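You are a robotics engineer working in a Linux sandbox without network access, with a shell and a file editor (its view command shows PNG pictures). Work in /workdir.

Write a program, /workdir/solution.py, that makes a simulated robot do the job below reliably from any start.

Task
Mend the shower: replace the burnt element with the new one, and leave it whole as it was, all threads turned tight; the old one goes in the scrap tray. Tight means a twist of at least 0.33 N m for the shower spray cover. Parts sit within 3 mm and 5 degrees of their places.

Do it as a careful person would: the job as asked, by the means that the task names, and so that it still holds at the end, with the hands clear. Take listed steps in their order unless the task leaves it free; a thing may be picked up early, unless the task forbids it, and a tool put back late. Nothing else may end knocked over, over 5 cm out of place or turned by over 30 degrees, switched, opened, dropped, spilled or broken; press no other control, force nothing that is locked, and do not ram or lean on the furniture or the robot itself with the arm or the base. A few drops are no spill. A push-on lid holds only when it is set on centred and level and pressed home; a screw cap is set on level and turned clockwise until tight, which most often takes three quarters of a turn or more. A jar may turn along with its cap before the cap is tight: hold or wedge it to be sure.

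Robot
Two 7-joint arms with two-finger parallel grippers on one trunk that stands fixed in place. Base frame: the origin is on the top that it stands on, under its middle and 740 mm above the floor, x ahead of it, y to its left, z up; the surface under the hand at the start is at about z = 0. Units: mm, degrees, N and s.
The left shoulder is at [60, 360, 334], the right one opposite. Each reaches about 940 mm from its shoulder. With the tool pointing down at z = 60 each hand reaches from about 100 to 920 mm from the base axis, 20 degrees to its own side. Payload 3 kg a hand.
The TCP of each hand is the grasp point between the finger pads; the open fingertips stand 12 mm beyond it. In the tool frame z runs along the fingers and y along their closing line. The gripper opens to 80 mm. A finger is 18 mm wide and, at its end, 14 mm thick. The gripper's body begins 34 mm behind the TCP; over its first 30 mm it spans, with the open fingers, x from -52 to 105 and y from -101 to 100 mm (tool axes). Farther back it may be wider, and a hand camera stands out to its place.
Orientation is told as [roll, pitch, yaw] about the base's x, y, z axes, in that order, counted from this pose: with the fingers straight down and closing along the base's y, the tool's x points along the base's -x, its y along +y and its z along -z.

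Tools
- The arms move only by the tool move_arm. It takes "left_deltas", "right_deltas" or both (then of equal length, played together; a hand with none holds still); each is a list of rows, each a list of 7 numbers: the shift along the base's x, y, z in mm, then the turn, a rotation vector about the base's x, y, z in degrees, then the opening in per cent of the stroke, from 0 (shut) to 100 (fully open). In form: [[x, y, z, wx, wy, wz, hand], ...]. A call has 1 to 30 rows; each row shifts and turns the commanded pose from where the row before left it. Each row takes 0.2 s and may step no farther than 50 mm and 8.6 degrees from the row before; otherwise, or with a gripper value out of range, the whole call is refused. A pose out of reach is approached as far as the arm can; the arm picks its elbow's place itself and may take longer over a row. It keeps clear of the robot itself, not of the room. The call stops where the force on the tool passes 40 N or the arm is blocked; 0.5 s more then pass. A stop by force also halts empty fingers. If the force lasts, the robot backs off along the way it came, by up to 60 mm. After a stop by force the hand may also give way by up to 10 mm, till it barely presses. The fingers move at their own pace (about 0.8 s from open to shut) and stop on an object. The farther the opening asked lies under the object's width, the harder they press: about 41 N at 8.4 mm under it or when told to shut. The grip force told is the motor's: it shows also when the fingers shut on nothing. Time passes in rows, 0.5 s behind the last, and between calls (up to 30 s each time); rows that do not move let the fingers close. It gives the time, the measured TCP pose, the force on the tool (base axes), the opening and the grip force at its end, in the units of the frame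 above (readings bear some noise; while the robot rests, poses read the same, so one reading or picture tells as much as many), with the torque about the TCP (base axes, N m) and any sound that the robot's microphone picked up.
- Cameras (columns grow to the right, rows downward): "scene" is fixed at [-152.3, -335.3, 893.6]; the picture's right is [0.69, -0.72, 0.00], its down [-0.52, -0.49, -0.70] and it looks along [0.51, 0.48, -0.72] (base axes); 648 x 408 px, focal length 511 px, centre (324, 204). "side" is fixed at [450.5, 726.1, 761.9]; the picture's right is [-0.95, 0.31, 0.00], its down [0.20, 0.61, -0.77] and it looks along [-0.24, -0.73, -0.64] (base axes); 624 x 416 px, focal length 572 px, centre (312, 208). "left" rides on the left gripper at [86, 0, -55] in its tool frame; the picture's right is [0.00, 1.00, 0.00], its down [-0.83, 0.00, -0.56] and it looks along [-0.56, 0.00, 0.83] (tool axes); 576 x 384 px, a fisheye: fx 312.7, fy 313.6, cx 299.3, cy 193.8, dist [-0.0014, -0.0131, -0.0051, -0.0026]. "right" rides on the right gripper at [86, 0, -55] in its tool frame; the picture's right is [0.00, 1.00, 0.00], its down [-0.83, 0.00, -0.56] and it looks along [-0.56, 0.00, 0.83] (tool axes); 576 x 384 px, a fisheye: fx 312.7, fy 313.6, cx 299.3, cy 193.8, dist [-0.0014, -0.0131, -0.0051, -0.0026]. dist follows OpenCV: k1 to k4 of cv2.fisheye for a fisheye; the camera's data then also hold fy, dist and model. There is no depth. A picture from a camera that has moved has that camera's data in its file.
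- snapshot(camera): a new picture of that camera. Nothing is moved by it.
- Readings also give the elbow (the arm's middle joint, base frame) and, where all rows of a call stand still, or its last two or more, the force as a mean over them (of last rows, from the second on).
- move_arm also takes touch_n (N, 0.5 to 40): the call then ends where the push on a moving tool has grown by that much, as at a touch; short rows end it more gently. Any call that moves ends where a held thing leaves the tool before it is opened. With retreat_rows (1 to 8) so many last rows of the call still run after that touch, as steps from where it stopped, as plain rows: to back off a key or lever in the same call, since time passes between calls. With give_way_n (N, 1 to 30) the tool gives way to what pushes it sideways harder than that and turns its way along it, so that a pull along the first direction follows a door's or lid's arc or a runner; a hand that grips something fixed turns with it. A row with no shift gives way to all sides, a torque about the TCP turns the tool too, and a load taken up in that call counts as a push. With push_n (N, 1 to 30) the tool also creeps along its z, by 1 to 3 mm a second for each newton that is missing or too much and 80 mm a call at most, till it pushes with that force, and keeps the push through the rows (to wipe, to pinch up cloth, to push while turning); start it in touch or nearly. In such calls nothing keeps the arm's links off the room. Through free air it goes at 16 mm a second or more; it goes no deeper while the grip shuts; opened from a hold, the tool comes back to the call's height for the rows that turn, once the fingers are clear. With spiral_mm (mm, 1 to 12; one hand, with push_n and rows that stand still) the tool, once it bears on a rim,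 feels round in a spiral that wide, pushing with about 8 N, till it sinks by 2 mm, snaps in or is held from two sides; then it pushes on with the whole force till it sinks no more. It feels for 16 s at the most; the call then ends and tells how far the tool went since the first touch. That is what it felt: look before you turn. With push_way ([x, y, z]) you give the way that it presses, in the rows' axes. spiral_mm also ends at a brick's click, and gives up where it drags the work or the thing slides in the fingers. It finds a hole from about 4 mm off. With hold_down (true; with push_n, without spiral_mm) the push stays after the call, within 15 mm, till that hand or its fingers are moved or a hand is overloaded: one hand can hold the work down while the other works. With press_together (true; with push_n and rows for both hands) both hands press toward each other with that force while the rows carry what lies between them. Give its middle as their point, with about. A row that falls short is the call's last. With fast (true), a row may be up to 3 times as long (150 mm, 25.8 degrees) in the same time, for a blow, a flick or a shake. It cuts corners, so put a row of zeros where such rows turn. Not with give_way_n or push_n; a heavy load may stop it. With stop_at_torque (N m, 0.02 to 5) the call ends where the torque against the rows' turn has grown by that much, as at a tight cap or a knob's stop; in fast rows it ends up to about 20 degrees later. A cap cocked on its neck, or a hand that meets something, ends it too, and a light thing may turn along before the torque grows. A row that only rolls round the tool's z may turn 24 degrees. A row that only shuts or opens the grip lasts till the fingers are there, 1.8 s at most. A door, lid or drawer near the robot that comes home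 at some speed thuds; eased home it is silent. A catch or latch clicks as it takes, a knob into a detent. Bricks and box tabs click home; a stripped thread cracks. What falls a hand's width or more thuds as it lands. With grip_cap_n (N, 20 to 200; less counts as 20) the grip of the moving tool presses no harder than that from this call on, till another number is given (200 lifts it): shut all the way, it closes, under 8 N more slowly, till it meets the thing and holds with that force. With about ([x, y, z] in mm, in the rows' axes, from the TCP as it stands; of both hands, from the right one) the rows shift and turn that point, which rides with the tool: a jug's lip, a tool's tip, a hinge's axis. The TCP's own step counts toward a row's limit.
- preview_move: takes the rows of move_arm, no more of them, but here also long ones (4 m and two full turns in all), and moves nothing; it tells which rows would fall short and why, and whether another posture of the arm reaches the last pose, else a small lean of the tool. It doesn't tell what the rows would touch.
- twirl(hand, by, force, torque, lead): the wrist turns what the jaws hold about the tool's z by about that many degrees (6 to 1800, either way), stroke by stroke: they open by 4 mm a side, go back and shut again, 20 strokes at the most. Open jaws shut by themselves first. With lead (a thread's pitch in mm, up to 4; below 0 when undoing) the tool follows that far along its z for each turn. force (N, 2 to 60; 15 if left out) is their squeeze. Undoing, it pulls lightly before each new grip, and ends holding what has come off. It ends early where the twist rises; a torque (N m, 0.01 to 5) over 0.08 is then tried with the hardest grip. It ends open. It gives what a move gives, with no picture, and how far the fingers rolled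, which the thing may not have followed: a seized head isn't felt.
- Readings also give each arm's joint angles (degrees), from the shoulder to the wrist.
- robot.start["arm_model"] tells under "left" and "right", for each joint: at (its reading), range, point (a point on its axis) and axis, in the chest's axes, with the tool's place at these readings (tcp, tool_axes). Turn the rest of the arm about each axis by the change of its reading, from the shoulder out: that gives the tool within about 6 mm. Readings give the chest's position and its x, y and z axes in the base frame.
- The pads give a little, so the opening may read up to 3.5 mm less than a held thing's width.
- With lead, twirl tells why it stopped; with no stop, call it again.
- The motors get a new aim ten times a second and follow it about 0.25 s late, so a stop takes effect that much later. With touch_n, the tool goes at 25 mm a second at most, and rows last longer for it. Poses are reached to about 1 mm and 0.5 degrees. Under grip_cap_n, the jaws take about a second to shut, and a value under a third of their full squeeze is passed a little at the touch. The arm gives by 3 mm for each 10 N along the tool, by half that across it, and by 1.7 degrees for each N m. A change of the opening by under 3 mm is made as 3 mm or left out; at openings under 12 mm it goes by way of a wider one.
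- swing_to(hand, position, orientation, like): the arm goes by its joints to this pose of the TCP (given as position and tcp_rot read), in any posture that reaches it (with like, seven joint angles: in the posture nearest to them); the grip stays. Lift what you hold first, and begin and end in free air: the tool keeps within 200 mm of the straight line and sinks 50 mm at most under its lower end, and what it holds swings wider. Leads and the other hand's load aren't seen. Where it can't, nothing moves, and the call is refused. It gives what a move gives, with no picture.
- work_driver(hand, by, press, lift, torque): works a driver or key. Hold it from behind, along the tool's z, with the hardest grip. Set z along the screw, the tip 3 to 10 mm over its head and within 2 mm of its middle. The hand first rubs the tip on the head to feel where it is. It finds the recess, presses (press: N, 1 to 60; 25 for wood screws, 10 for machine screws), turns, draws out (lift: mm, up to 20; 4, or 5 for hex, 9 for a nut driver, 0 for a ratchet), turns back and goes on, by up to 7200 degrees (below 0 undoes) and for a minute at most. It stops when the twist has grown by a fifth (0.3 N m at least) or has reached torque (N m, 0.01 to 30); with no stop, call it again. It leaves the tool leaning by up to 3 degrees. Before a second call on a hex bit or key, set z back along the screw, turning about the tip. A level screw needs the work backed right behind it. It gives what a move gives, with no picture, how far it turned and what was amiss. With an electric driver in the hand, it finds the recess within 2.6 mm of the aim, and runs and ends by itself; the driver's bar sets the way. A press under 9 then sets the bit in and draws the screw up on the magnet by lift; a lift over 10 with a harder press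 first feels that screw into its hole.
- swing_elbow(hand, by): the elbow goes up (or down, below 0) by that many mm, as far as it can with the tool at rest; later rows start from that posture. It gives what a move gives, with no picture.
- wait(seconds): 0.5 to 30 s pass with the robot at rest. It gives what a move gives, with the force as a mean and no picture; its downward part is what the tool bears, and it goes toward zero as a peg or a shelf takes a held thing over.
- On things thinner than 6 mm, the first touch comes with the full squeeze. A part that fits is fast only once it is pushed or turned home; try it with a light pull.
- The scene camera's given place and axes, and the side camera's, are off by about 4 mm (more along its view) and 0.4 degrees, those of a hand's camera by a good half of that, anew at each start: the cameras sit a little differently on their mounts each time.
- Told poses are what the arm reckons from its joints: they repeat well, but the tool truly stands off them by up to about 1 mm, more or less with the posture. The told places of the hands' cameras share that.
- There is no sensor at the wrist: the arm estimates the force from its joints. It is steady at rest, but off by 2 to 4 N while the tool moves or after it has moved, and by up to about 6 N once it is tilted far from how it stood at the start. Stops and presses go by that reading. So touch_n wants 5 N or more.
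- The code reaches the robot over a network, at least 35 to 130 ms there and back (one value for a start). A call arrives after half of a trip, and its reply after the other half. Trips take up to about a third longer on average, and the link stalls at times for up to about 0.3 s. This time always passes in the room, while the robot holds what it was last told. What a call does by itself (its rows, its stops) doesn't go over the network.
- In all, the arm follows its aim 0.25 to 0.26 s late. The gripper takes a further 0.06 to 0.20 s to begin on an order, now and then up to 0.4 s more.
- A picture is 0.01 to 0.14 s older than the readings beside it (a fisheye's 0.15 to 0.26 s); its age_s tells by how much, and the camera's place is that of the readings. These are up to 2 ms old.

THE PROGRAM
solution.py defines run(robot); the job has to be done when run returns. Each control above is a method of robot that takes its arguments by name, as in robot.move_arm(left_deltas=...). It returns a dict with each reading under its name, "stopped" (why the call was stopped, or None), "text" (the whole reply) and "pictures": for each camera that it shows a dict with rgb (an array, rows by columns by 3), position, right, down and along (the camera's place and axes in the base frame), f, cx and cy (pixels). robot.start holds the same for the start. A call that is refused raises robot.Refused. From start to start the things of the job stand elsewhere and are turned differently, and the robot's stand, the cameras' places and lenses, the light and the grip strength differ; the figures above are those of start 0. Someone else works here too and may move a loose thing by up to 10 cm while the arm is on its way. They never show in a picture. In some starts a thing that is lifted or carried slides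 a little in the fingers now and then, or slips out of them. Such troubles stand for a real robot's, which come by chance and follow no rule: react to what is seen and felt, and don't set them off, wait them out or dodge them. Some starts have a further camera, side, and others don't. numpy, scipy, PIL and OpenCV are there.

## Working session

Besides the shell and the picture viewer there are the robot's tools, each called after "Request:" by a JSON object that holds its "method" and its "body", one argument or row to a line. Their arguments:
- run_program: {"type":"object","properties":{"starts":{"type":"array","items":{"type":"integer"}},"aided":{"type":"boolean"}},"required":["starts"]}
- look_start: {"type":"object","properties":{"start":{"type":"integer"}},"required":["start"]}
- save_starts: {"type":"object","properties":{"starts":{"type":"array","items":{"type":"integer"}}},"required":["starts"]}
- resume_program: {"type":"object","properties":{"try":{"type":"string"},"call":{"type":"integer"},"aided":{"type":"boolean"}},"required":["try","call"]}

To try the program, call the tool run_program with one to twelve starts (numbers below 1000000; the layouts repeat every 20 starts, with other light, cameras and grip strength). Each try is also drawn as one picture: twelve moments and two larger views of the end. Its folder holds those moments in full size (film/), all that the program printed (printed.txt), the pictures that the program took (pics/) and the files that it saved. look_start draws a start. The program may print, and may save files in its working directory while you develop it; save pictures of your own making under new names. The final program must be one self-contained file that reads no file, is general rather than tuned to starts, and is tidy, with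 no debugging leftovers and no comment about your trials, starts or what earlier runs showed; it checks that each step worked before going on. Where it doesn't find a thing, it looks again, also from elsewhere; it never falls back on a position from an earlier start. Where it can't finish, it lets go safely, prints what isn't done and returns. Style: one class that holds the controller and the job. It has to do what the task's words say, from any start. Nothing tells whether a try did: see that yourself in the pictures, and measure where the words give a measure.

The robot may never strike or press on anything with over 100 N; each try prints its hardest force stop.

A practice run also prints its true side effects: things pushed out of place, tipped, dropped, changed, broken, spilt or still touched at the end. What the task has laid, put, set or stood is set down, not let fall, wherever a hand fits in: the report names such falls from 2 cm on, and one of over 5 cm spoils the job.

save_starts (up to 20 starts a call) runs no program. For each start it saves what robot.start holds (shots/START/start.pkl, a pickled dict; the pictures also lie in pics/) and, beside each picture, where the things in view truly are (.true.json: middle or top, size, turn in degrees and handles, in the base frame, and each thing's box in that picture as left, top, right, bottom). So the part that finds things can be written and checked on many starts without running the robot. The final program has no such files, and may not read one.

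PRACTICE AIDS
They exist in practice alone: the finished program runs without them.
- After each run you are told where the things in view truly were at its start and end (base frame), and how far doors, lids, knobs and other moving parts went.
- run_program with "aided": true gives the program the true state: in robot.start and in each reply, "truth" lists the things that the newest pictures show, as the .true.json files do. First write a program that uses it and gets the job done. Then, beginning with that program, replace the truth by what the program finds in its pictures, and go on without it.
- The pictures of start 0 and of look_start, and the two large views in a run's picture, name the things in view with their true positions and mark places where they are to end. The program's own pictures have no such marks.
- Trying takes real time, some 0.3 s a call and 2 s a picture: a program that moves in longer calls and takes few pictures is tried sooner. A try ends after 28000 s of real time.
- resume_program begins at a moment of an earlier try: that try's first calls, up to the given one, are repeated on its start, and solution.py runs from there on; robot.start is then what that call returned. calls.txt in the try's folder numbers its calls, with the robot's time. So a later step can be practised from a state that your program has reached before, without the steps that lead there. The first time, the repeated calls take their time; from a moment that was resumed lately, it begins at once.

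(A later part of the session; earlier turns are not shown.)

```bash
cd /workdir; cat src/a_geometry.py src/b_vision.py
```

```text
"""Mends the electric shower with two arms.

One hand, the fitter, takes off the cover, the strainer and the chamber with its seal, lays the
burnt element in the scrap tray and builds the shower up again. The other hand, the helper, picks
up the new element, passes it over head first and shows the fitter where its pins are.
Lengths are in mm, angles in degrees, forces in N.
"""
import functools
import itertools

import cv2
import numpy as np
from scipy import ndimage
from scipy.optimize import least_squares, minimize
from scipy.spatial.transform import Rotation

UP = np.array([0.0, 0.0, 1.0])
DOWN = np.diag([-1.0, 1.0, -1.0])
SIDE = {"left": 1, "right": -1}
OTHER = {"left": "right", "right": "left"}
CAMERA = np.array([86.0, 0.0, -55.0])
CAMERA_SLANT = 34
FINGERTIP = 12
STRIDE = 35
ROLL_MIDDLE, ROLL_SPAN = -45, 142
WORK_AREA = (300, 0), (340, 680)

# The parts. top: height in the whole shower; below: height of the shower once the part is off;
# depth: how far under its top it is gripped; grip and push: forces to hold it and to snap it home;
# thread: how far it is screwed down; look: the material that shows it; rings: its outline as (height, radius).
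ELEMENT = dict(top=133, below=97, height=47, depth=8, width=22)
PARTS = {
    "cover": dict(top=154, below=143, height=67, depth=8, width=57, grip=40, thread=6.3, look="pale",
                  rings=((0, 50.5), (22, 50), (38, 42), (67, 28))),
    "strainer": dict(top=143, below=140, height=11, depth=-3.5, width=49, grip=20, look="pale",
                     rings=((10, 23.5), (11, 23.5))),
    "seal": dict(top=117, height=8, depth=-5.5, width=55, grip=20, hole=22, look="rubber",
                 rings=((3, 27.5), (5, 27.5))),
    "chamber": dict(top=140, below=133, height=55, depth=8, width=43.5, grip=20, push=36, look="blue",
                    rings=((31, 22), (55, 22))),
    "burnt element": dict(ELEMENT, grip=25, look="dark"),
    "new element": dict(ELEMENT, grip=40, push=34, look="pale"),
}
ELEMENTS = "burnt element", "new element"
RIM_TOP, SOCKET_TOP, BOARD_TOP, TRAY_FLOOR, LOOSE_TOP = 97, 92, 14, 4, 80
HOLE_RINGS = np.array([6.5, 13.5, 20.5])
ELEMENT_RADIUS, ELEMENT_BODY, PIN_LENGTH, PIN_SPACING = 11.5, 41, 6, 12
ELEMENT_ENDS = (-15.25, 10.5), (17.75, 5.5)  # middle and length of its ceramic head and base
CHAMBER_PIECES = (-12, 22, 31), (5, 27, 3), (17, 22, 21)  # middle, radius and length of neck, flange and skirt
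PINS_OUT = (ELEMENT_BODY + PIN_LENGTH) / 2
SHALLOWEST = FINGERTIP + 3.5
PITCH, TIGHT = 2, 0.55
TIPPING = -33  # the tool's pitch for a grip that is to give a part a quarter turn


# Geometry

def turn(vector):
    """The matrix of a rotation vector."""
    return Rotation.from_rotvec(np.asarray(vector, float), degrees=True).as_matrix()


def heading(angle):
    return np.array([np.cos(np.radians(angle)), np.sin(np.radians(angle)), 0.0])


def bearing(vector):
    return np.degrees(np.arctan2(vector[1], vector[0]))


def wrap(angle, period=360):
    return (angle + period / 2) % period - period / 2


def unit(vector):
    return vector / max(np.linalg.norm(vector), 1e-9)


def at(point, height):
    return np.array([point[0], point[1], height], float)


def apart(a, b):
    """Distance in plan."""
    return float(np.hypot(a[0] - b[0], a[1] - b[1]))


def attitude(yaw, lean=(0, 0, 0)):
    """Axes of a tool that points down, is turned by yaw and then leant by a rotation vector."""
    return turn(lean) @ turn(yaw * UP) @ DOWN


def pitched(yaw, pitch):
    """Axes of a tool that is leant about its closing line; a pitch over 0 lifts its camera."""
    return attitude(yaw, pitch * heading(yaw + 90))


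def yaw_and_lean(axes):
    lean = unit(np.cross(-UP, axes[:, 2])) * np.degrees(np.arccos(np.clip(-axes[2, 2], -1, 1)))
    return bearing(-(turn(-lean) @ axes)[:, 0]), lean


def circle(centre, axis, radius, count=32):
    first = unit(np.cross(axis, UP if abs(axis[2]) < 0.9 else heading(0)))
    angles = np.linspace(0, 2 * np.pi, count, endpoint=False)[:, None]
    return centre + radius * (np.cos(angles) * first + np.sin(angles) * np.cross(axis, first))


def plan_grid(centre, half, step):
    """Points in plan, indexed by x and then y."""
    lines = [c + np.arange(-h, h + step / 2, step) for c, h in zip(centre[:2], half)]
    return np.stack(np.meshgrid(*lines, indexing="ij"), -1)


def raised(points, height):
    return np.concatenate([points[..., :2], np.full(points.shape[:-1] + (1,), float(height))], -1)


def ramp(value, low, high):
    return np.clip((value - low) / (high - low), 0, 1)


def lack(value, wanted):
    return np.maximum(0, wanted - value)


def refine(cost, start, steps, limits=None):
    """A least cost close to start, sought in steps of about these sizes."""
    options = dict(initial_simplex=np.vstack([start, start + np.diag(steps)]), xatol=0.2, fatol=2e-3, maxfev=200)
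    return minimize(cost, start, method="Nelder-Mead", bounds=limits, options=options).x


# Obstacles: upright prisms with rounded corners, which may be hollow or have a front that leans back

def block(centre, yaw, half, top, rounding=0.0, slope=None, wall=np.inf):
    return dict(centre=np.array(centre[:2], float), yaw=yaw, half=np.array(half, float), top=top,
                rounding=rounding, slope=slope, wall=wall)


def column(centre, radius, top):
    return block(centre, 0, (radius, radius), top, radius)


def distance_to(solid, points):
    """Signed distance of points from a prism."""
    cosine, sine, _ = heading(solid["yaw"])
    local = (points[..., :2] - solid["centre"]) @ np.array([[cosine, -sine], [sine, cosine]])
    beyond = np.abs(local) - solid["half"] + solid["rounding"]
    side = np.linalg.norm(np.maximum(beyond, 0), axis=-1) + np.minimum(beyond.max(-1), 0) - solid["rounding"]
    side = np.maximum(side, -side - solid["wall"])
    over = points[..., 2] - solid["top"]
    gap = np.hypot(np.maximum(side, 0), np.maximum(over, 0)) + np.minimum(np.maximum(side, over), 0)
    if solid["slope"]:
        face = points[..., 2] - solid["slope"] * (local[..., 0] + solid["half"][0])
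        gap = np.maximum(gap, face / np.hypot(1, solid["slope"]))
    return gap


def covers(solid, place, margin=0):
    """Whether a place lies within a prism's outline in plan, by this margin."""
    return distance_to(dict(solid, wall=np.inf, top=np.inf, slope=None), place) < -margin


def gaps(solids, points, poses):
    """For each pose, the least distance of these tool points from the solids."""
    positions, axes = (np.array(part) for part in zip(*poses))
    placed = positions[:, None] + points @ axes.transpose(0, 2, 1)
    return np.min([np.full(len(poses), np.inf), *(distance_to(solid, placed).min(1) for solid in solids)], 0)


def box_points(xs, ys, zs, step):
    lines = [np.linspace(a, b, int(np.ceil((b - a) / step)) + 1) for a, b in (xs, ys, zs)]
    return np.array(list(itertools.product(*lines)))


FINGER_POINTS = np.concatenate([
    box_points((-9, 9), (0, 13), (-5, 12), 9), box_points((-10, 10), (12, 26), (-30, -20), 14)])
BODY_POINTS = np.concatenate([
    box_points((-17, 17), (-100, 100), (-34, -34), 17), box_points((-21, 21), (-101, 101), (-105, -60), 42),
    box_points((-52, -52), (-16, 16), (-79, -44), 18), box_points((-25, 25), (-95, 95), (-155, -125), 50),
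    *[[(x, -14, z), (x, 14, z)] for x, z in ((97, -48), (109, -68), (73, -60), (86, -81), (50, -78))],
    *[circle(z * UP, UP, 52, 10) for z in (-140, -180, -220, -265)]])


def finger_points(width):
    """Points on both fingers, in the tool's frame."""
    finger = FINGER_POINTS + [0, width / 2, 0]
    return np.concatenate([finger, finger * [1, -1, 1]])


def footprint(part):
    """The radius that a part takes up in plan."""
    return max(28, part["rings"][0][1]) if "rings" in part else 27


def element_points(centre, axis):
    """Points on an element whose body has this middle and whose pins point along axis."""
    tips = circle(centre + (ELEMENT_BODY / 2 + PIN_LENGTH) * axis, axis, PIN_SPACING / 2)
    return np.concatenate([cylinder(centre, axis, ELEMENT_RADIUS, ELEMENT_BODY), tips])[::2]


def cylinder(centre, axis, radius, length):
    return np.concatenate([circle(centre + end * length / 2 * axis, axis, radius) for end in (-1, 1)])


# Pictures

def distortion(angle, view):
    return angle * np.polyval([*view["dist"][::-1], 1], angle ** 2)


def project(view, points):
    """Column and row of points in a fisheye picture."""
    local = (points - view["origin"]) @ view["axes"].T
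    radial = np.hypot(local[..., 0], local[..., 1]) + 1e-9
    angle = np.minimum(np.arctan2(radial, local[..., 2]), 1.35)
    return view["centre"] + view["focal"] * local[..., :2] * (distortion(angle, view) / radial)[..., None]


def rays(view, pixels):
    flat = (pixels - view["centre"]) / view["focal"]
    radial = np.linalg.norm(flat, axis=-1) + 1e-9
    angle = radial
    for _ in range(6):
        angle = angle + radial - distortion(angle, view)
    return np.concatenate([flat * (np.sin(angle) / radial)[..., None], np.cos(angle)[..., None]], -1) @ view["axes"]


def pick(image, pixels):
    return ndimage.map_coordinates(image, [pixels[..., 1], pixels[..., 0]], order=1)


def sample(view, name, points):
    return pick(view[name], project(view, points))


def tints(rgb):
    """Log brightness, and the logs of red and of blue over green."""
    logs = np.log(cv2.GaussianBlur(np.asarray(rgb, np.float32), (0, 0), 0.8) + 4)
    return logs.mean(-1), logs[..., 0] - logs[..., 1], logs[..., 2] - logs[..., 1]


def materials(rgb, table_tint):
    """How much each pixel looks like each material, judged against the table's own tint."""
    light, red, blue = tints(rgb)
    red, blue = red - table_tint[0], blue - table_tint[1]
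    grey = ramp(blue + 0.25 * np.minimum(red, 0.2), 0.06, 0.17) * ramp(red, 0.62, 0.5) * ramp(blue - red, 0.36, 0.26)
    shade = np.median(light) - light
    dark = ramp(shade, 0.7, 1) * ramp(red, 0.68, 0.55) * ramp(blue, -0.2, -0.08) * ramp(blue - red, 0.6, 0.3)
    thin_red = cv2.morphologyEx(ramp(red, 0.55, 0.75), cv2.MORPH_TOPHAT, np.ones((41, 41), np.uint8))
    return dict(light=light, rubber=thin_red, pale=grey * ramp(shade, 1.35, 1.05), dark=dark,
                table=(1 - grey) * ramp(red, 0.3, 0.2) * ramp(np.abs(blue), 0.2, 0.12),
                wood=ramp(red, 0.2, 0.3) * ramp(red, 0.72, 0.6) * ramp(blue, 0.06, 0),
                red=ramp(red, 0.55, 0.75), blue=ramp(blue - red, 0.3, 0.6),
                brass=ramp(-blue, 0.1, 0.8), warm=ramp(red - blue / 2, 0, 0.7))


def all_rays(view, step):
    rows, columns = view["light"].shape
    lines = [np.arange(step / 2 - 0.5, count, step) for count in (columns, rows)]
    return rays(view, np.stack(np.meshgrid(*lines), -1))


def full_size(view, mask):
    return cv2.resize(mask.astype(np.float32), view["light"].shape[::-1], interpolation=cv2.INTER_LINEAR)


def past_the_hand(view, position, axes, width):
    """The pixels that the camera's own hand doesn't fill."""
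    way, eye = all_rays(view, 2) @ axes, (view["origin"] - position) @ axes
    hidden = way[..., 2] < -0.36 * way[..., 0]
    for x in np.linspace(-10, 10, 9):
        reach = (x - eye[0]) / np.minimum(way[..., 0], -1e-6)
        y, z = np.abs(eye[1] + reach * way[..., 1]) - width / 2, eye[2] + reach * way[..., 2]
        hidden |= (z < 14) & (y > -2) & (y < 17 + 14 * ramp(z, 0, -20))
    return full_size(view, ~hidden)


def without(view, solids, floor=0):
    """The view with what these solids hide of the level at floor marked as unseen."""
    way = all_rays(view, 4)
    length = (view["origin"][2] - floor) / np.maximum(-way[..., 2], 1e-6)
    gone, free = np.zeros_like(length), length < 1500
    while (going := free & (gone < length)).any():
        points = view["origin"] + gone[going, None] * way[going]
        gap = np.min([distance_to(solid, points) for solid in solids], 0)
        free[going] = gap > 2
        gone[going] += np.maximum(gap, 6)
    return dict(view, seen=view["seen"] * full_size(view, free))


def in_any(views, name, points):
    return np.max([sample(view, name, points) * sample(view, "seen", points) for view in views], 0)


def in_all(views, name, points):
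    """The least share of a material among the views that show each point; 0 where none does."""
    seen = np.array([sample(view, "seen", points) > 0.5 for view in views])
    return np.where(seen, [sample(view, name, points) for view in views], 1).min(0) * seen.any(0)


def filtered(image, kernel):
    return cv2.filter2D(image.astype(np.float32), -1, (kernel / kernel.sum()).astype(np.float32),
                        borderType=cv2.BORDER_CONSTANT)


def ring_mean(image, step, inner, outer):
    radius = np.linalg.norm(plan_grid((0, 0), [step * np.ceil(outer / step)] * 2, step), axis=-1)
    return filtered(image, (radius >= inner) & (radius <= outer))


def peak(image):
    return np.unravel_index(np.argmax(image), image.shape)


def fit_box(inside, outside, grid, half, yaws, band, front_only=False):
    """Score, centre and yaw of the rectangle that has the one map just inside it and the other just outside."""
    step = grid[1, 0, 0] - grid[0, 0, 0]
    cells = plan_grid((0, 0), [step * np.ceil((np.hypot(*half) + band) / step)] * 2, step)
    best = (-1, None, None)
    for yaw in yaws:
        local = cells @ turn(yaw * UP)[:2, :2]
        edge = (np.abs(local) - half).max(-1)
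        used = (np.abs(edge) < band) & ((local[..., 0] < 40 - half[0]) | (not front_only))
        score = filtered(inside, used & (edge < 0)) * filtered(outside, used & (edge >= 0))
        best = max(best, (float(score.max()), grid[peak(score)], yaw), key=lambda found: found[0])
    return best


def blobs(image, grid, count, spacing):
    """Places and strengths of the strongest peaks of a map on a regular grid."""
    step = np.linalg.norm(grid[1, 0] - grid[0, 0])
    top = (image == ndimage.maximum_filter(image, 2 * int(spacing / step) + 1)) & (image > 0)
    top[[0, -1]] = top[:, [0, -1]] = False
    found = []
    for i, j in sorted(np.argwhere(top).tolist(), key=lambda cell: -image[tuple(cell)])[:count]:
        place = grid[i, j].copy()
        for a, b in (((i - 1, j), (i + 1, j)), ((i, j - 1), (i, j + 1))):
            bend = max(2 * image[i, j] - image[a] - image[b], 1e-9)
            place += (grid[b] - grid[i, j]) * (image[b] - image[a]) / (2 * bend)
        found.append((place, float(image[i, j])))
    return found


def dark_spots(view, centre, reach, size, count):
    """The darkest spots of about this radius on the level plane round centre."""
    step = size / 3
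    grid = raised(plan_grid(centre, (reach, reach), step), centre[2])
    light = sample(view, "light", grid)
    depth = ndimage.gaussian_filter(light, 5) - ndimage.gaussian_filter(light, 2)
    return blobs(depth * (ndimage.minimum_filter(sample(view, "seen", grid), 9) > 0.9), grid, count, 2 * size)


def spray_holes(view, near, reach=30):
    """The middle of the cover's three rings of holes, in space, or None."""
    spots = np.array([place for place, _ in dark_spots(view, near, reach + 24, 1.1, 90)]).reshape(-1, 3)[:, :2]
    if len(spots) < 20:
        return None

    def misses(fit, points):
        radius = np.linalg.norm(points - fit[..., None, :2], axis=-1) / fit[..., 2:]
        return radius - HOLE_RINGS[np.abs(radius[..., None] - HOLE_RINGS).argmin(-1)]

    middles = plan_grid(near, (reach, reach), 0.7).reshape(-1, 2)
    tries = np.concatenate([raised(middles, scale) for scale in (0.92, 0.96, 1, 1.04, 1.08)])
    fit = tries[np.argmax(np.exp(-2 * misses(tries, spots) ** 2).sum(-1))]
    for limit in (1.2, 0.6):
        holes = spots[np.abs(misses(fit, spots)) < limit]
        if len(holes) < 24:
            return None
        fit = least_squares(misses, fit, args=(holes,), loss="soft_l1", f_scale=0.15).x
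    if np.median(np.abs(misses(fit, holes))) > 0.17:
        return None
    return view["origin"] + (at(fit, near[2]) - view["origin"]) / fit[2]


def outline_contrast(view, name, points, band):
    """Along the outline of the points' convex hull: how much more of a material lies inside than outside."""
    pixels = project(view, points)
    hull = pixels[cv2.convexHull(pixels.astype(np.float32), returnPoints=False)[:, 0]]
    edges = np.roll(hull, -1, 0) - hull
    lengths = np.linalg.norm(edges, axis=1) + 1e-9
    pieces = np.ceil(lengths / 2).astype(int)
    edge = np.repeat(np.arange(len(hull)), pieces)
    share = (np.arange(len(edge)) - (np.cumsum(pieces) - pieces)[edge] + 0.5) / pieces[edge]
    line = hull[edge] + share[:, None] * edges[edge]
    scale = view["focal"][0] / np.linalg.norm(points.mean(0) - view["origin"])
    outward = (edges[:, ::-1] * [1, -1] / lengths[:, None])[edge] * max(band * scale, 1.5)
    probes = line + np.array([-1, -0.4, 0.4, 1])[:, None, None] * outward
    weights = (lengths / pieces)[edge] * pick(view["seen"], probes).min(0) / lengths.sum()
    return weights @ (np.array([0.5, 0.5, -0.5, -0.5]) @ pick(view[name], probes)), weights.sum()


def fit_outline(views, name, shape, start, steps, cost=lambda fit: 0, bands=(4, 1.5)):
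    """Fit the convex bodies shape(fit) to a material's outline; gives the fit and its contrast."""
    def contrast(fit, band):
        found = np.array([outline_contrast(view, name, body, band) for body in shape(fit) for view in views])
        return found[:, 0].mean() / max(found[:, 1].mean(), 0.4)

    fit = np.array(start, float)
    for band in bands:
        fit = refine(lambda tried: cost(tried) - contrast(tried, band), fit, np.array(steps) * band / 4)
    return fit, contrast(fit, bands[-1])


def overlap(view, name, bodies):
    """How many more pixels of the convex bodies' silhouette show a material than don't."""
    mask = np.zeros(view[name].shape, np.uint8)
    for body in bodies:
        cv2.fillConvexPoly(mask, cv2.convexHull((16 * project(view, body)).astype(np.int32)), 255, cv2.LINE_AA, 4)
    return float(np.sum(mask * view["seen"] * (2 * view[name] - 1))) / 255


def corrected(view, error):
    """The view with its camera shifted and turned, in its own axes, by the error of its mount."""
    return dict(view, origin=view["origin"] + error[:3] @ view["axes"], axes=turn(error[3:]) @ view["axes"])


def fit_mount(sightings, height):
    """The mount's error and the place of a mark at a known height, from (view, place seen) pairs."""
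    def misses(fit):
        mark, out = at(fit[6:], height), [fit[:3] / 3, fit[3:6] / 0.25]
        for view, seen in sightings:
            true, told = corrected(view, fit[:6]), view["axes"] @ (seen - view["origin"])
            miss = true["axes"] @ (mark - true["origin"]) - told
            along = (miss @ unit(told)) * unit(told)
            out.append((miss - along) / 0.2 + along / (0.4 * (np.linalg.norm(told) / 140) ** 2))
        return np.concatenate(out)

    fit = least_squares(misses, np.r_[np.zeros(6), sightings[0][1][:2]], loss="soft_l1", f_scale=2)
    return fit.x[:6], fit.x[6:], float(np.abs(fit.fun[6:]).max())


def find_pair(view, values, centre, axes, reach):
    """Two spots of high value a pin spacing apart, on the plane of axes' x and y through centre.

    Gives their middle and the direction of their line in that plane, or None.
    """
    step, half = 0.4, reach + PIN_SPACING
    plane = plan_grid((0, 0), (half, half), step)
    image = pick(values, project(view, centre + plane @ axes[:, :2].T))
    image = ndimage.gaussian_filter(image, 1 / step) - ndimage.gaussian_filter(image, 4 / step)
    middles = plan_grid((0, 0), (reach, reach), 0.6).reshape(-1, 1, 2)
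    arms = np.array([PIN_SPACING / 2 * heading(angle)[:2] for angle in range(0, 180, 6)])
    pairs = np.array([middles + arms, middles - arms]).reshape(2, -1, 2)
    strengths = pick(image, (pairs[..., ::-1] + half) / step).min(0)
    if strengths.max() < 0.15:
        return None
    spots, weights = pairs[:, strengths.argmax()], np.maximum(image - 0.3 * strengths.max(), 0)
    for _ in range(3):
        near = weights * (np.linalg.norm(plane - spots[:, None, None], axis=-1) < 5.5)
        spots = np.tensordot(near, plane, 2) / near.sum((1, 2))[:, None]
    return (spots.mean(0), bearing(spots[0] - spots[1])) if abs(apart(*spots) - PIN_SPACING) < 2 else None
```

```bash
cd /workdir; cat src/c_finders.py src/d_control.py
```

```text
# Finding the things of the job

def find_shower(views):
    """The shower's axis in plan: a pale dome with the cradle's wood all round its foot."""
    grid = plan_grid(*WORK_AREA, 4)
    dome = ring_mean(in_all(views, "pale", raised(grid, 148)), 4, 0, 26)
    foot = ring_mean(in_any(views, "wood", raised(grid, 14)), 4, 54, 62)
    score = dome * foot
    return grid[peak(score)] if score.max() > 0.25 else None


def find_cradle(views, axis):
    """The cradle's plate and cheeks, and the shower's pipe and wires."""
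    grid = plan_grid(axis, (130, 130), 2)
    table = in_any(views, "table", raised(grid, 6))
    _, _, yaw = fit_box(1 - table, table, grid, (64, 86), np.arange(-90, 90, 1.5), 8)
    pipe = np.array([axis + out * heading(yaw)[:2] for out in (75, 85, 95)])
    if in_all(views, "pale", raised(pipe, 55)).mean() < in_all(views, "pale", raised(2 * axis - pipe, 55)).mean():
        yaw += 180

    def piece(offset, turned, half, top, slope=None):
        return block(axis + turn(yaw * UP)[:2, :2] @ offset, yaw + turned, half, top, slope=slope)

    return {"plate": piece((0, 0), 0, (64, 86), BOARD_TOP), "cheeks": piece((0, 0), 0, (42, 72), 67),
            "pipe": piece((70, 0), 0, (36, 11), 68), "wires": piece((55, -4), 0, (27, 28), 34),
            "left wire": piece((102, 32), 205, (25, 2.5), 25, 0.52),
            "right wires": piece((101, -33), 160, (25, 6), 25, 0.52)}


def find_board(views, name, half, height, known=()):
    """Centre and yaw of a rectangle of one material that stands on the table, or None."""
    grid = raised(plan_grid(*WORK_AREA, 4), height)
    stuff = in_all(views, name, grid)
    for solid in known:
        stuff[distance_to(solid, raised(grid, 1)) < 12] = 0
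    size = np.hypot(*half)
    around = ring_mean(in_any(views, "table", grid), 4, size, size + 30)
    score = ring_mean(stuff, 4, 0, min(half)) * ramp(around, 0, 0.3)
    if score.max() < 0.5:
        return None
    grid = plan_grid(grid[peak(score)], (size + 44, size + 44), 2)
    stuff = in_all(views, name, raised(grid, height))
    score, centre, yaw = fit_box(stuff, 1 - stuff, grid, half, np.arange(-90, 90, 3), 7)
    return (centre, yaw) if score > 0.4 else None


def find_leaflet(views):
    """The leaflet's stand, from the straight edge that it makes with the table."""
    grid = plan_grid((400, 0), (450, 750), 6)
    table = in_any(views, "table", raised(grid, 0))
    paper = np.minimum(1 - table, in_any(views, "pale", raised(grid, 0)))
    score, centre, yaw = fit_box(paper, table, grid, (97, 210), np.arange(-60, 60, 2), 18, front_only=True)
    return block(centre, yaw, (100, 230), 270, slope=2.0) if score > 0.2 else None


def loose_things(views, name, radius, height, count=3, hole=0):
    """Places where a thing of about this radius and material may lie, the likeliest first."""
    grid = raised(plan_grid(*WORK_AREA, 3), height)
    stuff = in_all(views, name, grid)
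    ground = np.max([in_any(views, kind, grid) for kind in ("table", "wood", "red")], 0)
    around = ring_mean(ground, 3, 1.3 * radius + 12, 1.3 * radius + 30)
    score = ring_mean(stuff, 3, hole, radius) * around ** 2
    return [place for place, strength in blobs(score, grid, count, 2 * radius) if strength > 0.1]


def find_standing(view, part, near, least=0.28):
    """Where in plan a round part stands on the table close to near, or None if it shows less contrast than this."""
    rings = np.concatenate([circle(height * UP, UP, radius) for height, radius in part["rings"]])
    tries = plan_grid(near, (12, 12), 6).reshape(-1, 2)
    start = max(tries, key=lambda place: outline_contrast(view, part["look"], rings + at(place, 0), 6)[0])
    fit, contrast = fit_outline([view], part["look"], lambda place: [rings + at(place, 0)], start, (3, 3))
    return fit if contrast > least else None


def wears_seal(view, base):
    """Whether the red seal shows on the flange of a chamber that stands on this point."""
    return sample(view, "red", circle(base + 32 * UP, UP, 25)).mean() > 0.25


def slanted(yaw, slant):
    return heading(yaw) * np.cos(np.radians(slant)) + UP * np.sin(np.radians(slant))


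def find_toppled(views, near):
    """The middle of a chamber that stands or lies anyhow close to near and the way its open end points, or None."""
    scales = [(np.linalg.norm(view["origin"] - at(near, 27)) / view["focal"][0]) ** 2 / len(views) for view in views]

    def cost(fit):
        """Less the area of the silhouette that is blue, in square mm, and the more the part would hover."""
        axis = slanted(*fit[3:])
        pieces = [cylinder(fit[:3] + out * axis, axis, radius, length) for out, radius, length in CHAMBER_PIECES]
        area = sum(scale * overlap(view, "blue", pieces) for scale, view in zip(scales, views))
        return 35 * abs(np.concatenate(pieces)[:, 2].min()) - area

    ways = [(0, 90), (0, -90), *((yaw, 0) for yaw in range(0, 360, 45))]
    fits = [refine(cost, np.array([*near[:2], 27.0, *way]), (6, 6, 2, 12, 8)) for way in ways]
    fit = refine(cost, min(fits, key=cost), (2, 2, 1, 4, 4))
    return (fit[:3], slanted(*fit[3:])) if cost(fit) < -1400 else None


def find_lying(views, name, near, solids, reach=20):
    """An element that lies close to near or leans there on one of the solids, or None.

    Gives the middle of its body, the way its pins point and how plainly they show.
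    """
    grid = plan_grid(near, (reach + 32, reach + 32), 1.5)
    stuff = in_all(views[:1], name, raised(grid, near[2]))
    score, centre, yaw = fit_box(stuff, 1 - stuff, grid, (ELEMENT_BODY / 2, 10), np.arange(0, 180, 7.5), 6)
    if score < 0.35:
        return None

    def ceramic_ends(fit):
        axis = slanted(*fit[3:])
        return [cylinder(fit[:3] + out * axis, axis, ELEMENT_RADIUS, length) for out, length in ELEMENT_ENDS]

    def unlikely(fit):
        points = element_points(fit[:3], slanted(*fit[3:]))
        hovering = abs(points[:, 2].min() - near[2] + ELEMENT_RADIUS)
        sunk = max([0] + [-2 - distance_to(solid, points).min() for solid in solids])
        return 0.0015 * abs(fit[4]) + 0.03 * hovering + 0.02 * sunk

    def pins(fit):
        """How much more brass there is just beyond the base than farther out."""
        axis = slanted(*fit[3:])
        close, far = (cylinder(fit[:3] + out * axis, axis, PIN_SPACING / 2, 2) for out in (24, 32))
        return np.mean([np.sort(sample(view, "brass", close))[-8:].mean() - sample(view, "brass", far).mean()
                        for view in views])

    starts = [[*centre, near[2] + abs(slant) / 3, yaw + way, slant]
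              for way in (0, 180) for slant in (0, -20, 20, -38, 38)]
    fits = [fit_outline(views, name, ceramic_ends, start, (3, 3, 2, 8, 8), unlikely, (3, 1.5)) for start in starts]
    fit, contrast = max(fits, key=lambda found: found[1] - unlikely(found[0]) + 0.25 * ramp(pins(found[0]), 0.1, 0.4))
    return (fit[:3], slanted(*fit[3:]), pins(fit)) if contrast > 0.22 else None


def find_pins(view, centre, axes):
    """An element's pins, as find_pair gives them; glare may take the yellow out of them."""
    return find_pair(view, view["brass"], centre, axes, 10) or find_pair(view, view["warm"], centre, axes, 10)


class ShowerRepair:
    """The controller of both arms, what is known of the table, and the job."""

    def __init__(self, robot):
        self.robot = robot
        self.reading = robot.start
        chest = np.array(robot.start["chest position"], float)
        self.shoulder = {hand: chest + robot.start["arm_model"][hand]["point"][1] for hand in SIDE}
        self.aim = {hand: self.pose(hand) for hand in SIDE}
        self.opening = dict.fromkeys(SIDE, 80)
        self.load = dict.fromkeys(SIDE)
        self.tint = {}
        self.mount = {hand: np.zeros(6) for hand in SIDE}
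        self.solids = {hand: column(self.shoulder[hand] - [15, 0, 0], 100, 400) for hand in SIDE}
        self.solids["trunk"] = column(chest, 50, 900)
        self.overview = []
        self.fitter = self.helper = None
        self.axis = self.top = None
        self.datum = 0
        self.places, self.turned = {}, {}
        self.fumbled = []
        self.retries = 0

    # Readings

    def pose(self, hand):
        rotation = Rotation.from_euler("xyz", self.reading[f"{hand}_tcp_rot"], degrees=True)
        return np.array(self.reading[f"{hand}_position"], float), rotation.as_matrix() @ DOWN

    def yaw(self, hand):
        return yaw_and_lean(self.pose(hand)[1])[0]

    def force(self, hand):
        return np.array(self.reading.get(f"{hand}_mean force", self.reading[f"{hand}_wrist_force"]), float)

    def width(self, hand):
        return self.reading[f"{hand}_gripper_width"]

    def last_joint(self, hand):
        return self.reading[f"{hand}_joint angles"][6]

    def elbow_bend(self, hand):
        return self.reading[f"{hand}_joint angles"][3]

    def look(self, hand):
        self.move(hand)
        picture = self.robot.snapshot(camera=hand)["pictures"][hand]
        if hand not in self.tint:
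            self.tint[hand] = [np.median(tint[60:300, 40:-40]) for tint in tints(picture["rgb"])[1:]]
        view = dict(origin=np.array(picture["position"], float), dist=picture["dist"], hand=hand,
                    axes=np.array([picture[way] for way in ("right", "down", "along")], float),
                    focal=np.array([picture["f"], picture["fy"]]),
                    centre=np.array([picture["cx"], picture["cy"]]) - 0.5,
                    **materials(picture["rgb"], self.tint[hand]))
        view = corrected(view, self.mount[hand])
        view["seen"] = past_the_hand(view, *self.pose(hand), self.width(hand))
        return view

    def unhidden(self, views, but=None):
        """The views less what the tall or pale things of the scene may fill."""
        return [without(view, self.things((but, "plate", "rest", "studs", "tray", *ELEMENTS))) for view in views]

    # What an arm can reach, and what it would touch

    def wrist(self, hand, position, axes):
        """The wrist's place and bearing from the shoulder, and the last joint's angle with the elbow up."""
        flange = position - 207 * axes[:, 2] - self.shoulder[hand]
        outward = heading(bearing(flange))
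        place = flange - 88 * unit(outward - (outward @ axes[:, 2]) * axes[:, 2])
        roll = SIDE[hand] * (yaw_and_lean(axes)[0] - bearing(flange))
        return place, bearing(flange), ROLL_MIDDLE + wrap(roll - ROLL_MIDDLE)

    def easy_yaw(self, hand, position):
        """The yaw that leaves the last joint in the middle of its range."""
        return bearing(at(position, 0) - self.shoulder[hand]) + SIDE[hand] * ROLL_MIDDLE

    def strain(self, hand, position, axes):
        """Under 1 where the arm takes a pose with its elbow up and can rise from it; the less, the easier."""
        place, _, roll = self.wrist(hand, position, axes)
        reach, risen = np.linalg.norm(place), np.linalg.norm(at(place, max(0, place[2])))
        folded = max((300 - reach) / 65, (252 - risen) / 20)
        return max(folded, (reach - 600) / 90, (abs(roll - ROLL_MIDDLE) - 90) / 60, 0)

    def things(self, but=()):
        return [solid for name, solid in self.solids.items() if name not in but]

    def things_round(self, centre, reach):
        """What stands close to an element; the tray counts as a pit if the element lies in it, else as filled."""
        solids = self.things(but=("tray", *ELEMENTS))
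        if tray := self.solids.get("tray"):
            pit = dict(tray, half=tray["half"] + 30, rounding=tray["rounding"] + 30, wall=tray["wall"] + 30)
            solids.append(pit if covers(tray, centre) else dict(tray, wall=np.inf))
        return [solid for solid in solids if distance_to(solid, centre) < reach]

    def carried(self, hand, width=None):
        """Points on the fingers and on their load, in the tool's frame."""
        fingers = finger_points(self.width(hand) if width is None else width)
        return np.concatenate([fingers, self.load[hand]["points"]]) if self.load[hand] else fingers

    def clearance(self, hand, poses, width=None, but=()):
        """For each pose, the room round the hand and its load, and the room under its body."""
        floor = [position[2] + (BODY_POINTS @ axes[2]).min() for position, axes in poses]
        points = np.concatenate([self.carried(hand, width), BODY_POINTS])
        return np.minimum(gaps(self.things(but), points, poses), floor)

    def waypoints(self, hand, start, goal, step=45, inward=0):
        """Poses from start to goal on an arc round the shoulder, turning the way that the last joint allows."""
        (yaw, lean), (goal_yaw, goal_lean) = yaw_and_lean(start[1]), yaw_and_lean(goal[1])
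        spin, shoulder = wrap(goal_yaw - yaw), self.shoulder[hand]
        if abs(spin) > 5:
            (_, way, roll), (_, goal_way, goal_roll) = self.wrist(hand, *start), self.wrist(hand, *goal)
            roll += 360 * round((self.last_joint(hand) - roll) / 360)
            spin += 360 * round((SIDE[hand] * (goal_roll - roll) + wrap(goal_way - way) - spin) / 360)
        first, last = (np.array([apart(p, shoulder), bearing(p - shoulder), p[2]]) for p in (start[0], goal[0]))
        length = np.linalg.norm(abs(last - first) * [1, np.radians(max(first[0], last[0])), 1] + [np.pi * inward, 0, 0])
        count = max(1, int(np.ceil(max(length / step, (abs(spin) + np.linalg.norm(goal_lean - lean)) / 8))))
        poses = []
        for share in np.linspace(0, 1, count + 1):
            radius, angle, height = first + share * (last - first) - [inward * np.sin(np.pi * share), 0, 0]
            poses.append((at(shoulder + radius * heading(angle), height),
                          attitude(yaw + share * spin, lean + share * (goal_lean - lean))))
        return poses

    def rows(self, hand, poses):
        opening = float(self.opening[hand]) / 0.8
        return [[*(p1 - p0).tolist(), *Rotation.from_matrix(r1 @ r0.T).as_rotvec(degrees=True).tolist(), opening]
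                for (p0, r0), (p1, r1) in zip(poses, poses[1:])]

    def route(self, hand, goal):
        """The poses between a straight rise and a straight fall to goal; a load goes round tall things if it can."""
        detours = [self.arc(hand, goal, inward) for inward in (50, 100, 150) if self.load[hand]]
        easy = [poses for poses in detours if max(self.strain(hand, *pose) for pose in poses) < 0.8]
        return min([self.arc(hand, goal, 0), *easy], key=lambda poses: max(p[2] for p, _ in poses) + 4 * len(poses))

    def arc(self, hand, goal, inward):
        """An arc to goal, drawn in by this much half way, that leads over all things but no higher."""
        start = self.pose(hand)
        positions, axes = zip(*self.waypoints(hand, start, goal, STRIDE, inward))
        lowest = LOOSE_TOP + self.carried(hand)[:, 2].max() if apart(start[0], goal[0]) > 30 else 0
        heights = np.maximum(np.array(positions)[:, 2], lowest)
        for _ in range(22):
            poses = [(at(position, height), turned) for position, height, turned in zip(positions, heights, axes)]
            tight = self.clearance(hand, poses, but=(*SIDE, "trunk")) < 14
            if not tight.any():
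                break
            heights += 15 * tight
        needed = np.where(heights > np.array(positions)[:, 2], heights, 0)
        heights = np.maximum(heights, ndimage.maximum_filter1d(needed, 3))
        heights = np.minimum(np.maximum.accumulate(heights), np.maximum.accumulate(heights[::-1])[::-1])
        index = np.arange(len(heights))
        heights = (heights - STRIDE * np.abs(index[:, None] - index)).max(1)
        return [(at(position, height), turned) for position, height, turned in zip(positions, heights, axes)]

    def in_reach(self, hand, goal, *further):
        across = self.route(hand, goal)
        across = [across[i] for i in np.linspace(0, len(across) - 1, min(len(across), 22)).round().astype(int)]
        rows = self.rows(hand, [self.pose(hand), *across, goal, *further])
        try:
            return "every row is in reach" in self.robot.preview_move(**{f"{hand}_deltas": rows})["text"]
        except self.robot.Refused:
            return False

    # Moving

    def play(self, hand, poses, **options):
        """Take the aim through these poses; tells whether the move ran to its end."""
        for first in range(0, len(poses) - 1, 30):
            stretch = poses[first:first + 31]
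            self.reading = self.robot.move_arm(**{f"{hand}_deltas": self.rows(hand, stretch)}, **options)
            ended = not self.reading["stopped"] and "out of reach" not in self.reading["text"]
            self.aim[hand] = stretch[-1] if ended else self.pose(hand)
            self.check_loads()
            if not ended:
                return False
        return True

    def move(self, hand, position=None, axes=None, opening=None, step=45, rest=0, **options):
        start = self.aim[hand]
        goal = start[0] if position is None else position, start[1] if axes is None else axes
        self.opening[hand] = self.opening[hand] if opening is None else opening
        return self.play(hand, self.waypoints(hand, start, goal, step) + [goal] * rest, **options)

    def shift(self, hand, by, **options):
        return self.move(hand, self.aim[hand][0] + by, **options)

    def back_off(self, hand, by, **options):
        return self.shift(hand, -by * self.aim[hand][1][:, 2], **options)

    def roll(self, hand, by, rise=0, **options):
        """Turn the tool about the vertical; gives how far it turned."""
        (position, axes), before = self.aim[hand], self.last_joint(hand)
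        shares = np.linspace(0, 1, int(abs(by) / 22) + 2)
        poses = [(position + share * rise * UP, turn(share * by * UP) @ axes) for share in shares]
        return by if self.play(hand, poses, **options) else SIDE[hand] * (self.last_joint(hand) - before)

    def settle(self, hand, tip=(0, 0, 0)):
        """In free air, take out what a point of the tool stands off its aim."""
        goal = self.aim[hand]
        for _ in range(3):
            position, axes = self.pose(hand)
            miss = goal[0] - position + (goal[1] - axes) @ tip
            if np.linalg.norm(miss * [1, 1, 0.5]) < 0.5:
                break
            self.shift(hand, 0.7 * miss)
        self.aim[hand] = goal

    def raise_elbow(self, hand):
        """Swing the elbow back over the line from shoulder to wrist, from which it strays as the arm moves."""
        aside = heading(self.wrist(hand, *self.pose(hand))[1] + 90)
        if abs((self.reading[f"{hand}_elbow"] - self.shoulder[hand]) @ aside) > 60:
            self.reading = self.robot.swing_elbow(hand=hand, by=400)
            self.check_loads()

    def unfold(self, hand):
        """Move an arm that is folded shut away from its shoulder; tells whether that has opened the elbow."""
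        bend, (position, axes) = self.elbow_bend(hand), self.pose(hand)
        if bend > 168:
            outward = self.wrist(hand, position, axes)[1]
            poses = [(position + 30 * heading(outward + aside), axes) for aside in (0, 30, -30, 60, -60)]
            self.move(hand, *poses[np.argmax(self.clearance(hand, poses).clip(max=20))], step=6, touch_n=9)
        return self.elbow_bend(hand) < bend - 2

    def travel(self, hand, goal):
        self.raise_elbow(hand)
        start, across = self.pose(hand), self.route(hand, goal)
        self.aim[hand] = start
        stretches = [across[first:first + 15] for first in range(0, len(across) - 1, 14)]
        for leg in (self.waypoints(hand, start, across[0]), *stretches, self.waypoints(hand, across[-1], goal)):
            if np.allclose(leg[0][0], leg[-1][0], atol=0.3) and np.allclose(leg[0][1], leg[-1][1], atol=0.004):
                continue
            if not self.play(hand, leg):
                raise RuntimeError(f"the {hand} hand was stopped on its way")
            self.raise_elbow(hand)
        self.aim[hand] = goal

    def go_to_first(self, hand, goals, needed=True):
        """Travel to the first of these poses that is in reach; gives that pose."""
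        self.raise_elbow(hand)
        for goal in goals[:30]:
            if self.in_reach(hand, goal):
                self.travel(hand, goal)
                return goal
        if self.unfold(hand):
            return self.go_to_first(hand, goals, needed)
        if needed:
            raise RuntimeError(f"the {hand} hand can't get where it is needed")
        return None

    def stand_by(self, hand):
        """Wait high up on the hand's own side; a hand that is hemmed in by the other arm edges away first."""
        place, position = self.shoulder[hand] + [370, SIDE[hand] * 230, 60], self.pose(hand)[0]
        poses = [(place + rise * UP, attitude(SIDE[hand] * yaw)) for yaw in (-10, 50, -70) for rise in (0, -120)]
        if apart(place, position) > 20 and not self.go_to_first(hand, poses, needed=False):
            self.shift(hand, 40 * heading(bearing(position - self.shoulder[OTHER[hand]])), touch_n=9)
            self.go_to_first(hand, poses)

    def views_of(self, hand, target, distance, slant=0, yaws=None):
        """A view of target from about that far and that many degrees off the vertical, facing one of these ways.

        It comes in a list, which is empty if the hand can't get there. The other hand makes way.
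        """
        self.stand_by(OTHER[hand])
        yaws = [self.yaw(hand)] if yaws is None else yaws
        poses, costs = [], []
        for farther, turned, off in itertools.product((1, 1.15, 1.35, 1.6, 2), range(-180, 180, 20), (12, 22, 0)):
            yaw, pitch = yaws[0] + turned, CAMERA_SLANT - slant - off
            axes = pitched(yaw, pitch)
            position = target + farther * distance * slanted(yaw + 180, 90 - slant) - axes @ CAMERA
            strain = self.strain(hand, position, axes)
            if strain < 1:
                poses.append((position, axes))
                costs.append(2 * farther + np.abs(wrap(yaw - np.array(yaws))).min() / 60 + abs(off - 12) / 25 + strain)
        clear = self.clearance(hand, poses) > 18 if poses else []
        there = self.go_to_first(hand, [poses[i] for i in np.argsort(costs) if clear[i]], needed=False)
        return [self.look(hand)] if there else []

    # Gripping and pressing

    def grip(self, hand, width, strength, slack=3.5):
        """Shut the jaws; tells whether they hold something of this width."""
        self.move(hand, opening=0, rest=2, grip_cap_n=strength)
        return abs(self.width(hand) - width) < slack

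    def note_load(self, hand, name, centre, axis):
        """Note how a part lies in the tool's frame, and the yaw at which it would be turned as at the start."""
        part = PARTS[name]
        if "rings" in part:
            points = cylinder(centre, axis, footprint(part), part["height"])
        else:
            points = element_points(centre, axis)
        self.solids.pop(name, None)
        self.load[hand] = dict(name=name, centre=centre, axis=axis, points=points, width=self.width(hand),
                               yaw=self.yaw(hand) - self.turned.get(name, 0))

    def let_go(self, hand, opening):
        """Open the jaws, by a little first so that they take nothing along."""
        if load := self.load[hand]:
            self.turned[load["name"]] = self.yaw(hand) - load["yaw"]
        self.load[hand] = None
        for width in (self.width(hand) + 5, opening):
            self.move(hand, opening=min(width, opening, 80), rest=1)

    def check_loads(self):
        for hand, load in self.load.items():
            if load and abs(self.width(hand) - load["width"]) > 4:
                self.load[hand] = None
                self.places[load["name"]] = self.pose(hand)[0][:2]
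                if apart(self.pose(hand)[0], self.axis) < 100:
                    self.note_shower(180, sure=False)
                raise RuntimeError(f"the {load['name']} slipped out of the {hand} hand")

    def approach(self, hand, position, step=4):
        """Go on slowly, ready to stop at a touch; tells whether the way was free."""
        return any(self.move(hand, position, step=step, touch_n=9) for _ in range(2))

    def press(self, hand, lowest, limit):
        """Go down in small steps, yielding sideways, to this push or to a snap; gives the push and if it snapped."""
        self.move(hand, rest=2)
        idle, push = self.force(hand), np.zeros(3)
        while push[2] < limit and self.pose(hand)[0][2] > lowest and self.aim[hand][0][2] > lowest - 15:
            ended = self.shift(hand, at(0.15 * push[:2] * (push[2] > 3), -1.5), rest=2)
            push = self.force(hand) - idle
            snapped = "snap" in str(self.reading.get("heard"))
            if snapped or not ended:
                return limit, snapped
        return push[2], False

    def relax(self, hand):
        """Take the push off by aiming at where the hand is."""
        self.move(hand, self.pose(hand)[0])

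    def touch_down(self, hand, *heights):
        """Lower the tool to a light touch that is expected at one of these heights; gives its height, or None."""
        for height in heights:
            if self.aim[hand][0][2] > height + 4:
                self.approach(hand, at(self.aim[hand][0], height + 3), step=3)
            if self.press(hand, height - 6, 4.5)[0] >= 4.5:
                touched = self.pose(hand)[0][2]
                self.relax(hand)
                return touched
        return None

    def set_down(self, hand, poses, opening):
        """At the first of these poses that is in reach, lower the load till it touches, and let go."""
        load = self.load[hand]
        above, axes = self.go_to_first(hand, [(position + 25 * UP, axes) for position, axes in poses])
        height = above[2] - 25
        touched = self.touch_down(hand, height, height - 8)
        place = self.pose(hand)[0] + axes @ load["centre"]
        if touched is None or touched > height + 15:
            self.solids[f"obstacle {len(self.solids)}"] = column(place, 30, 30)
            raise RuntimeError(f"the {load['name']} did not meet the place meant for it")
        self.let_go(hand, opening)
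        self.note_place(load["name"], place)
        self.back_off(hand, 30, step=10)
```

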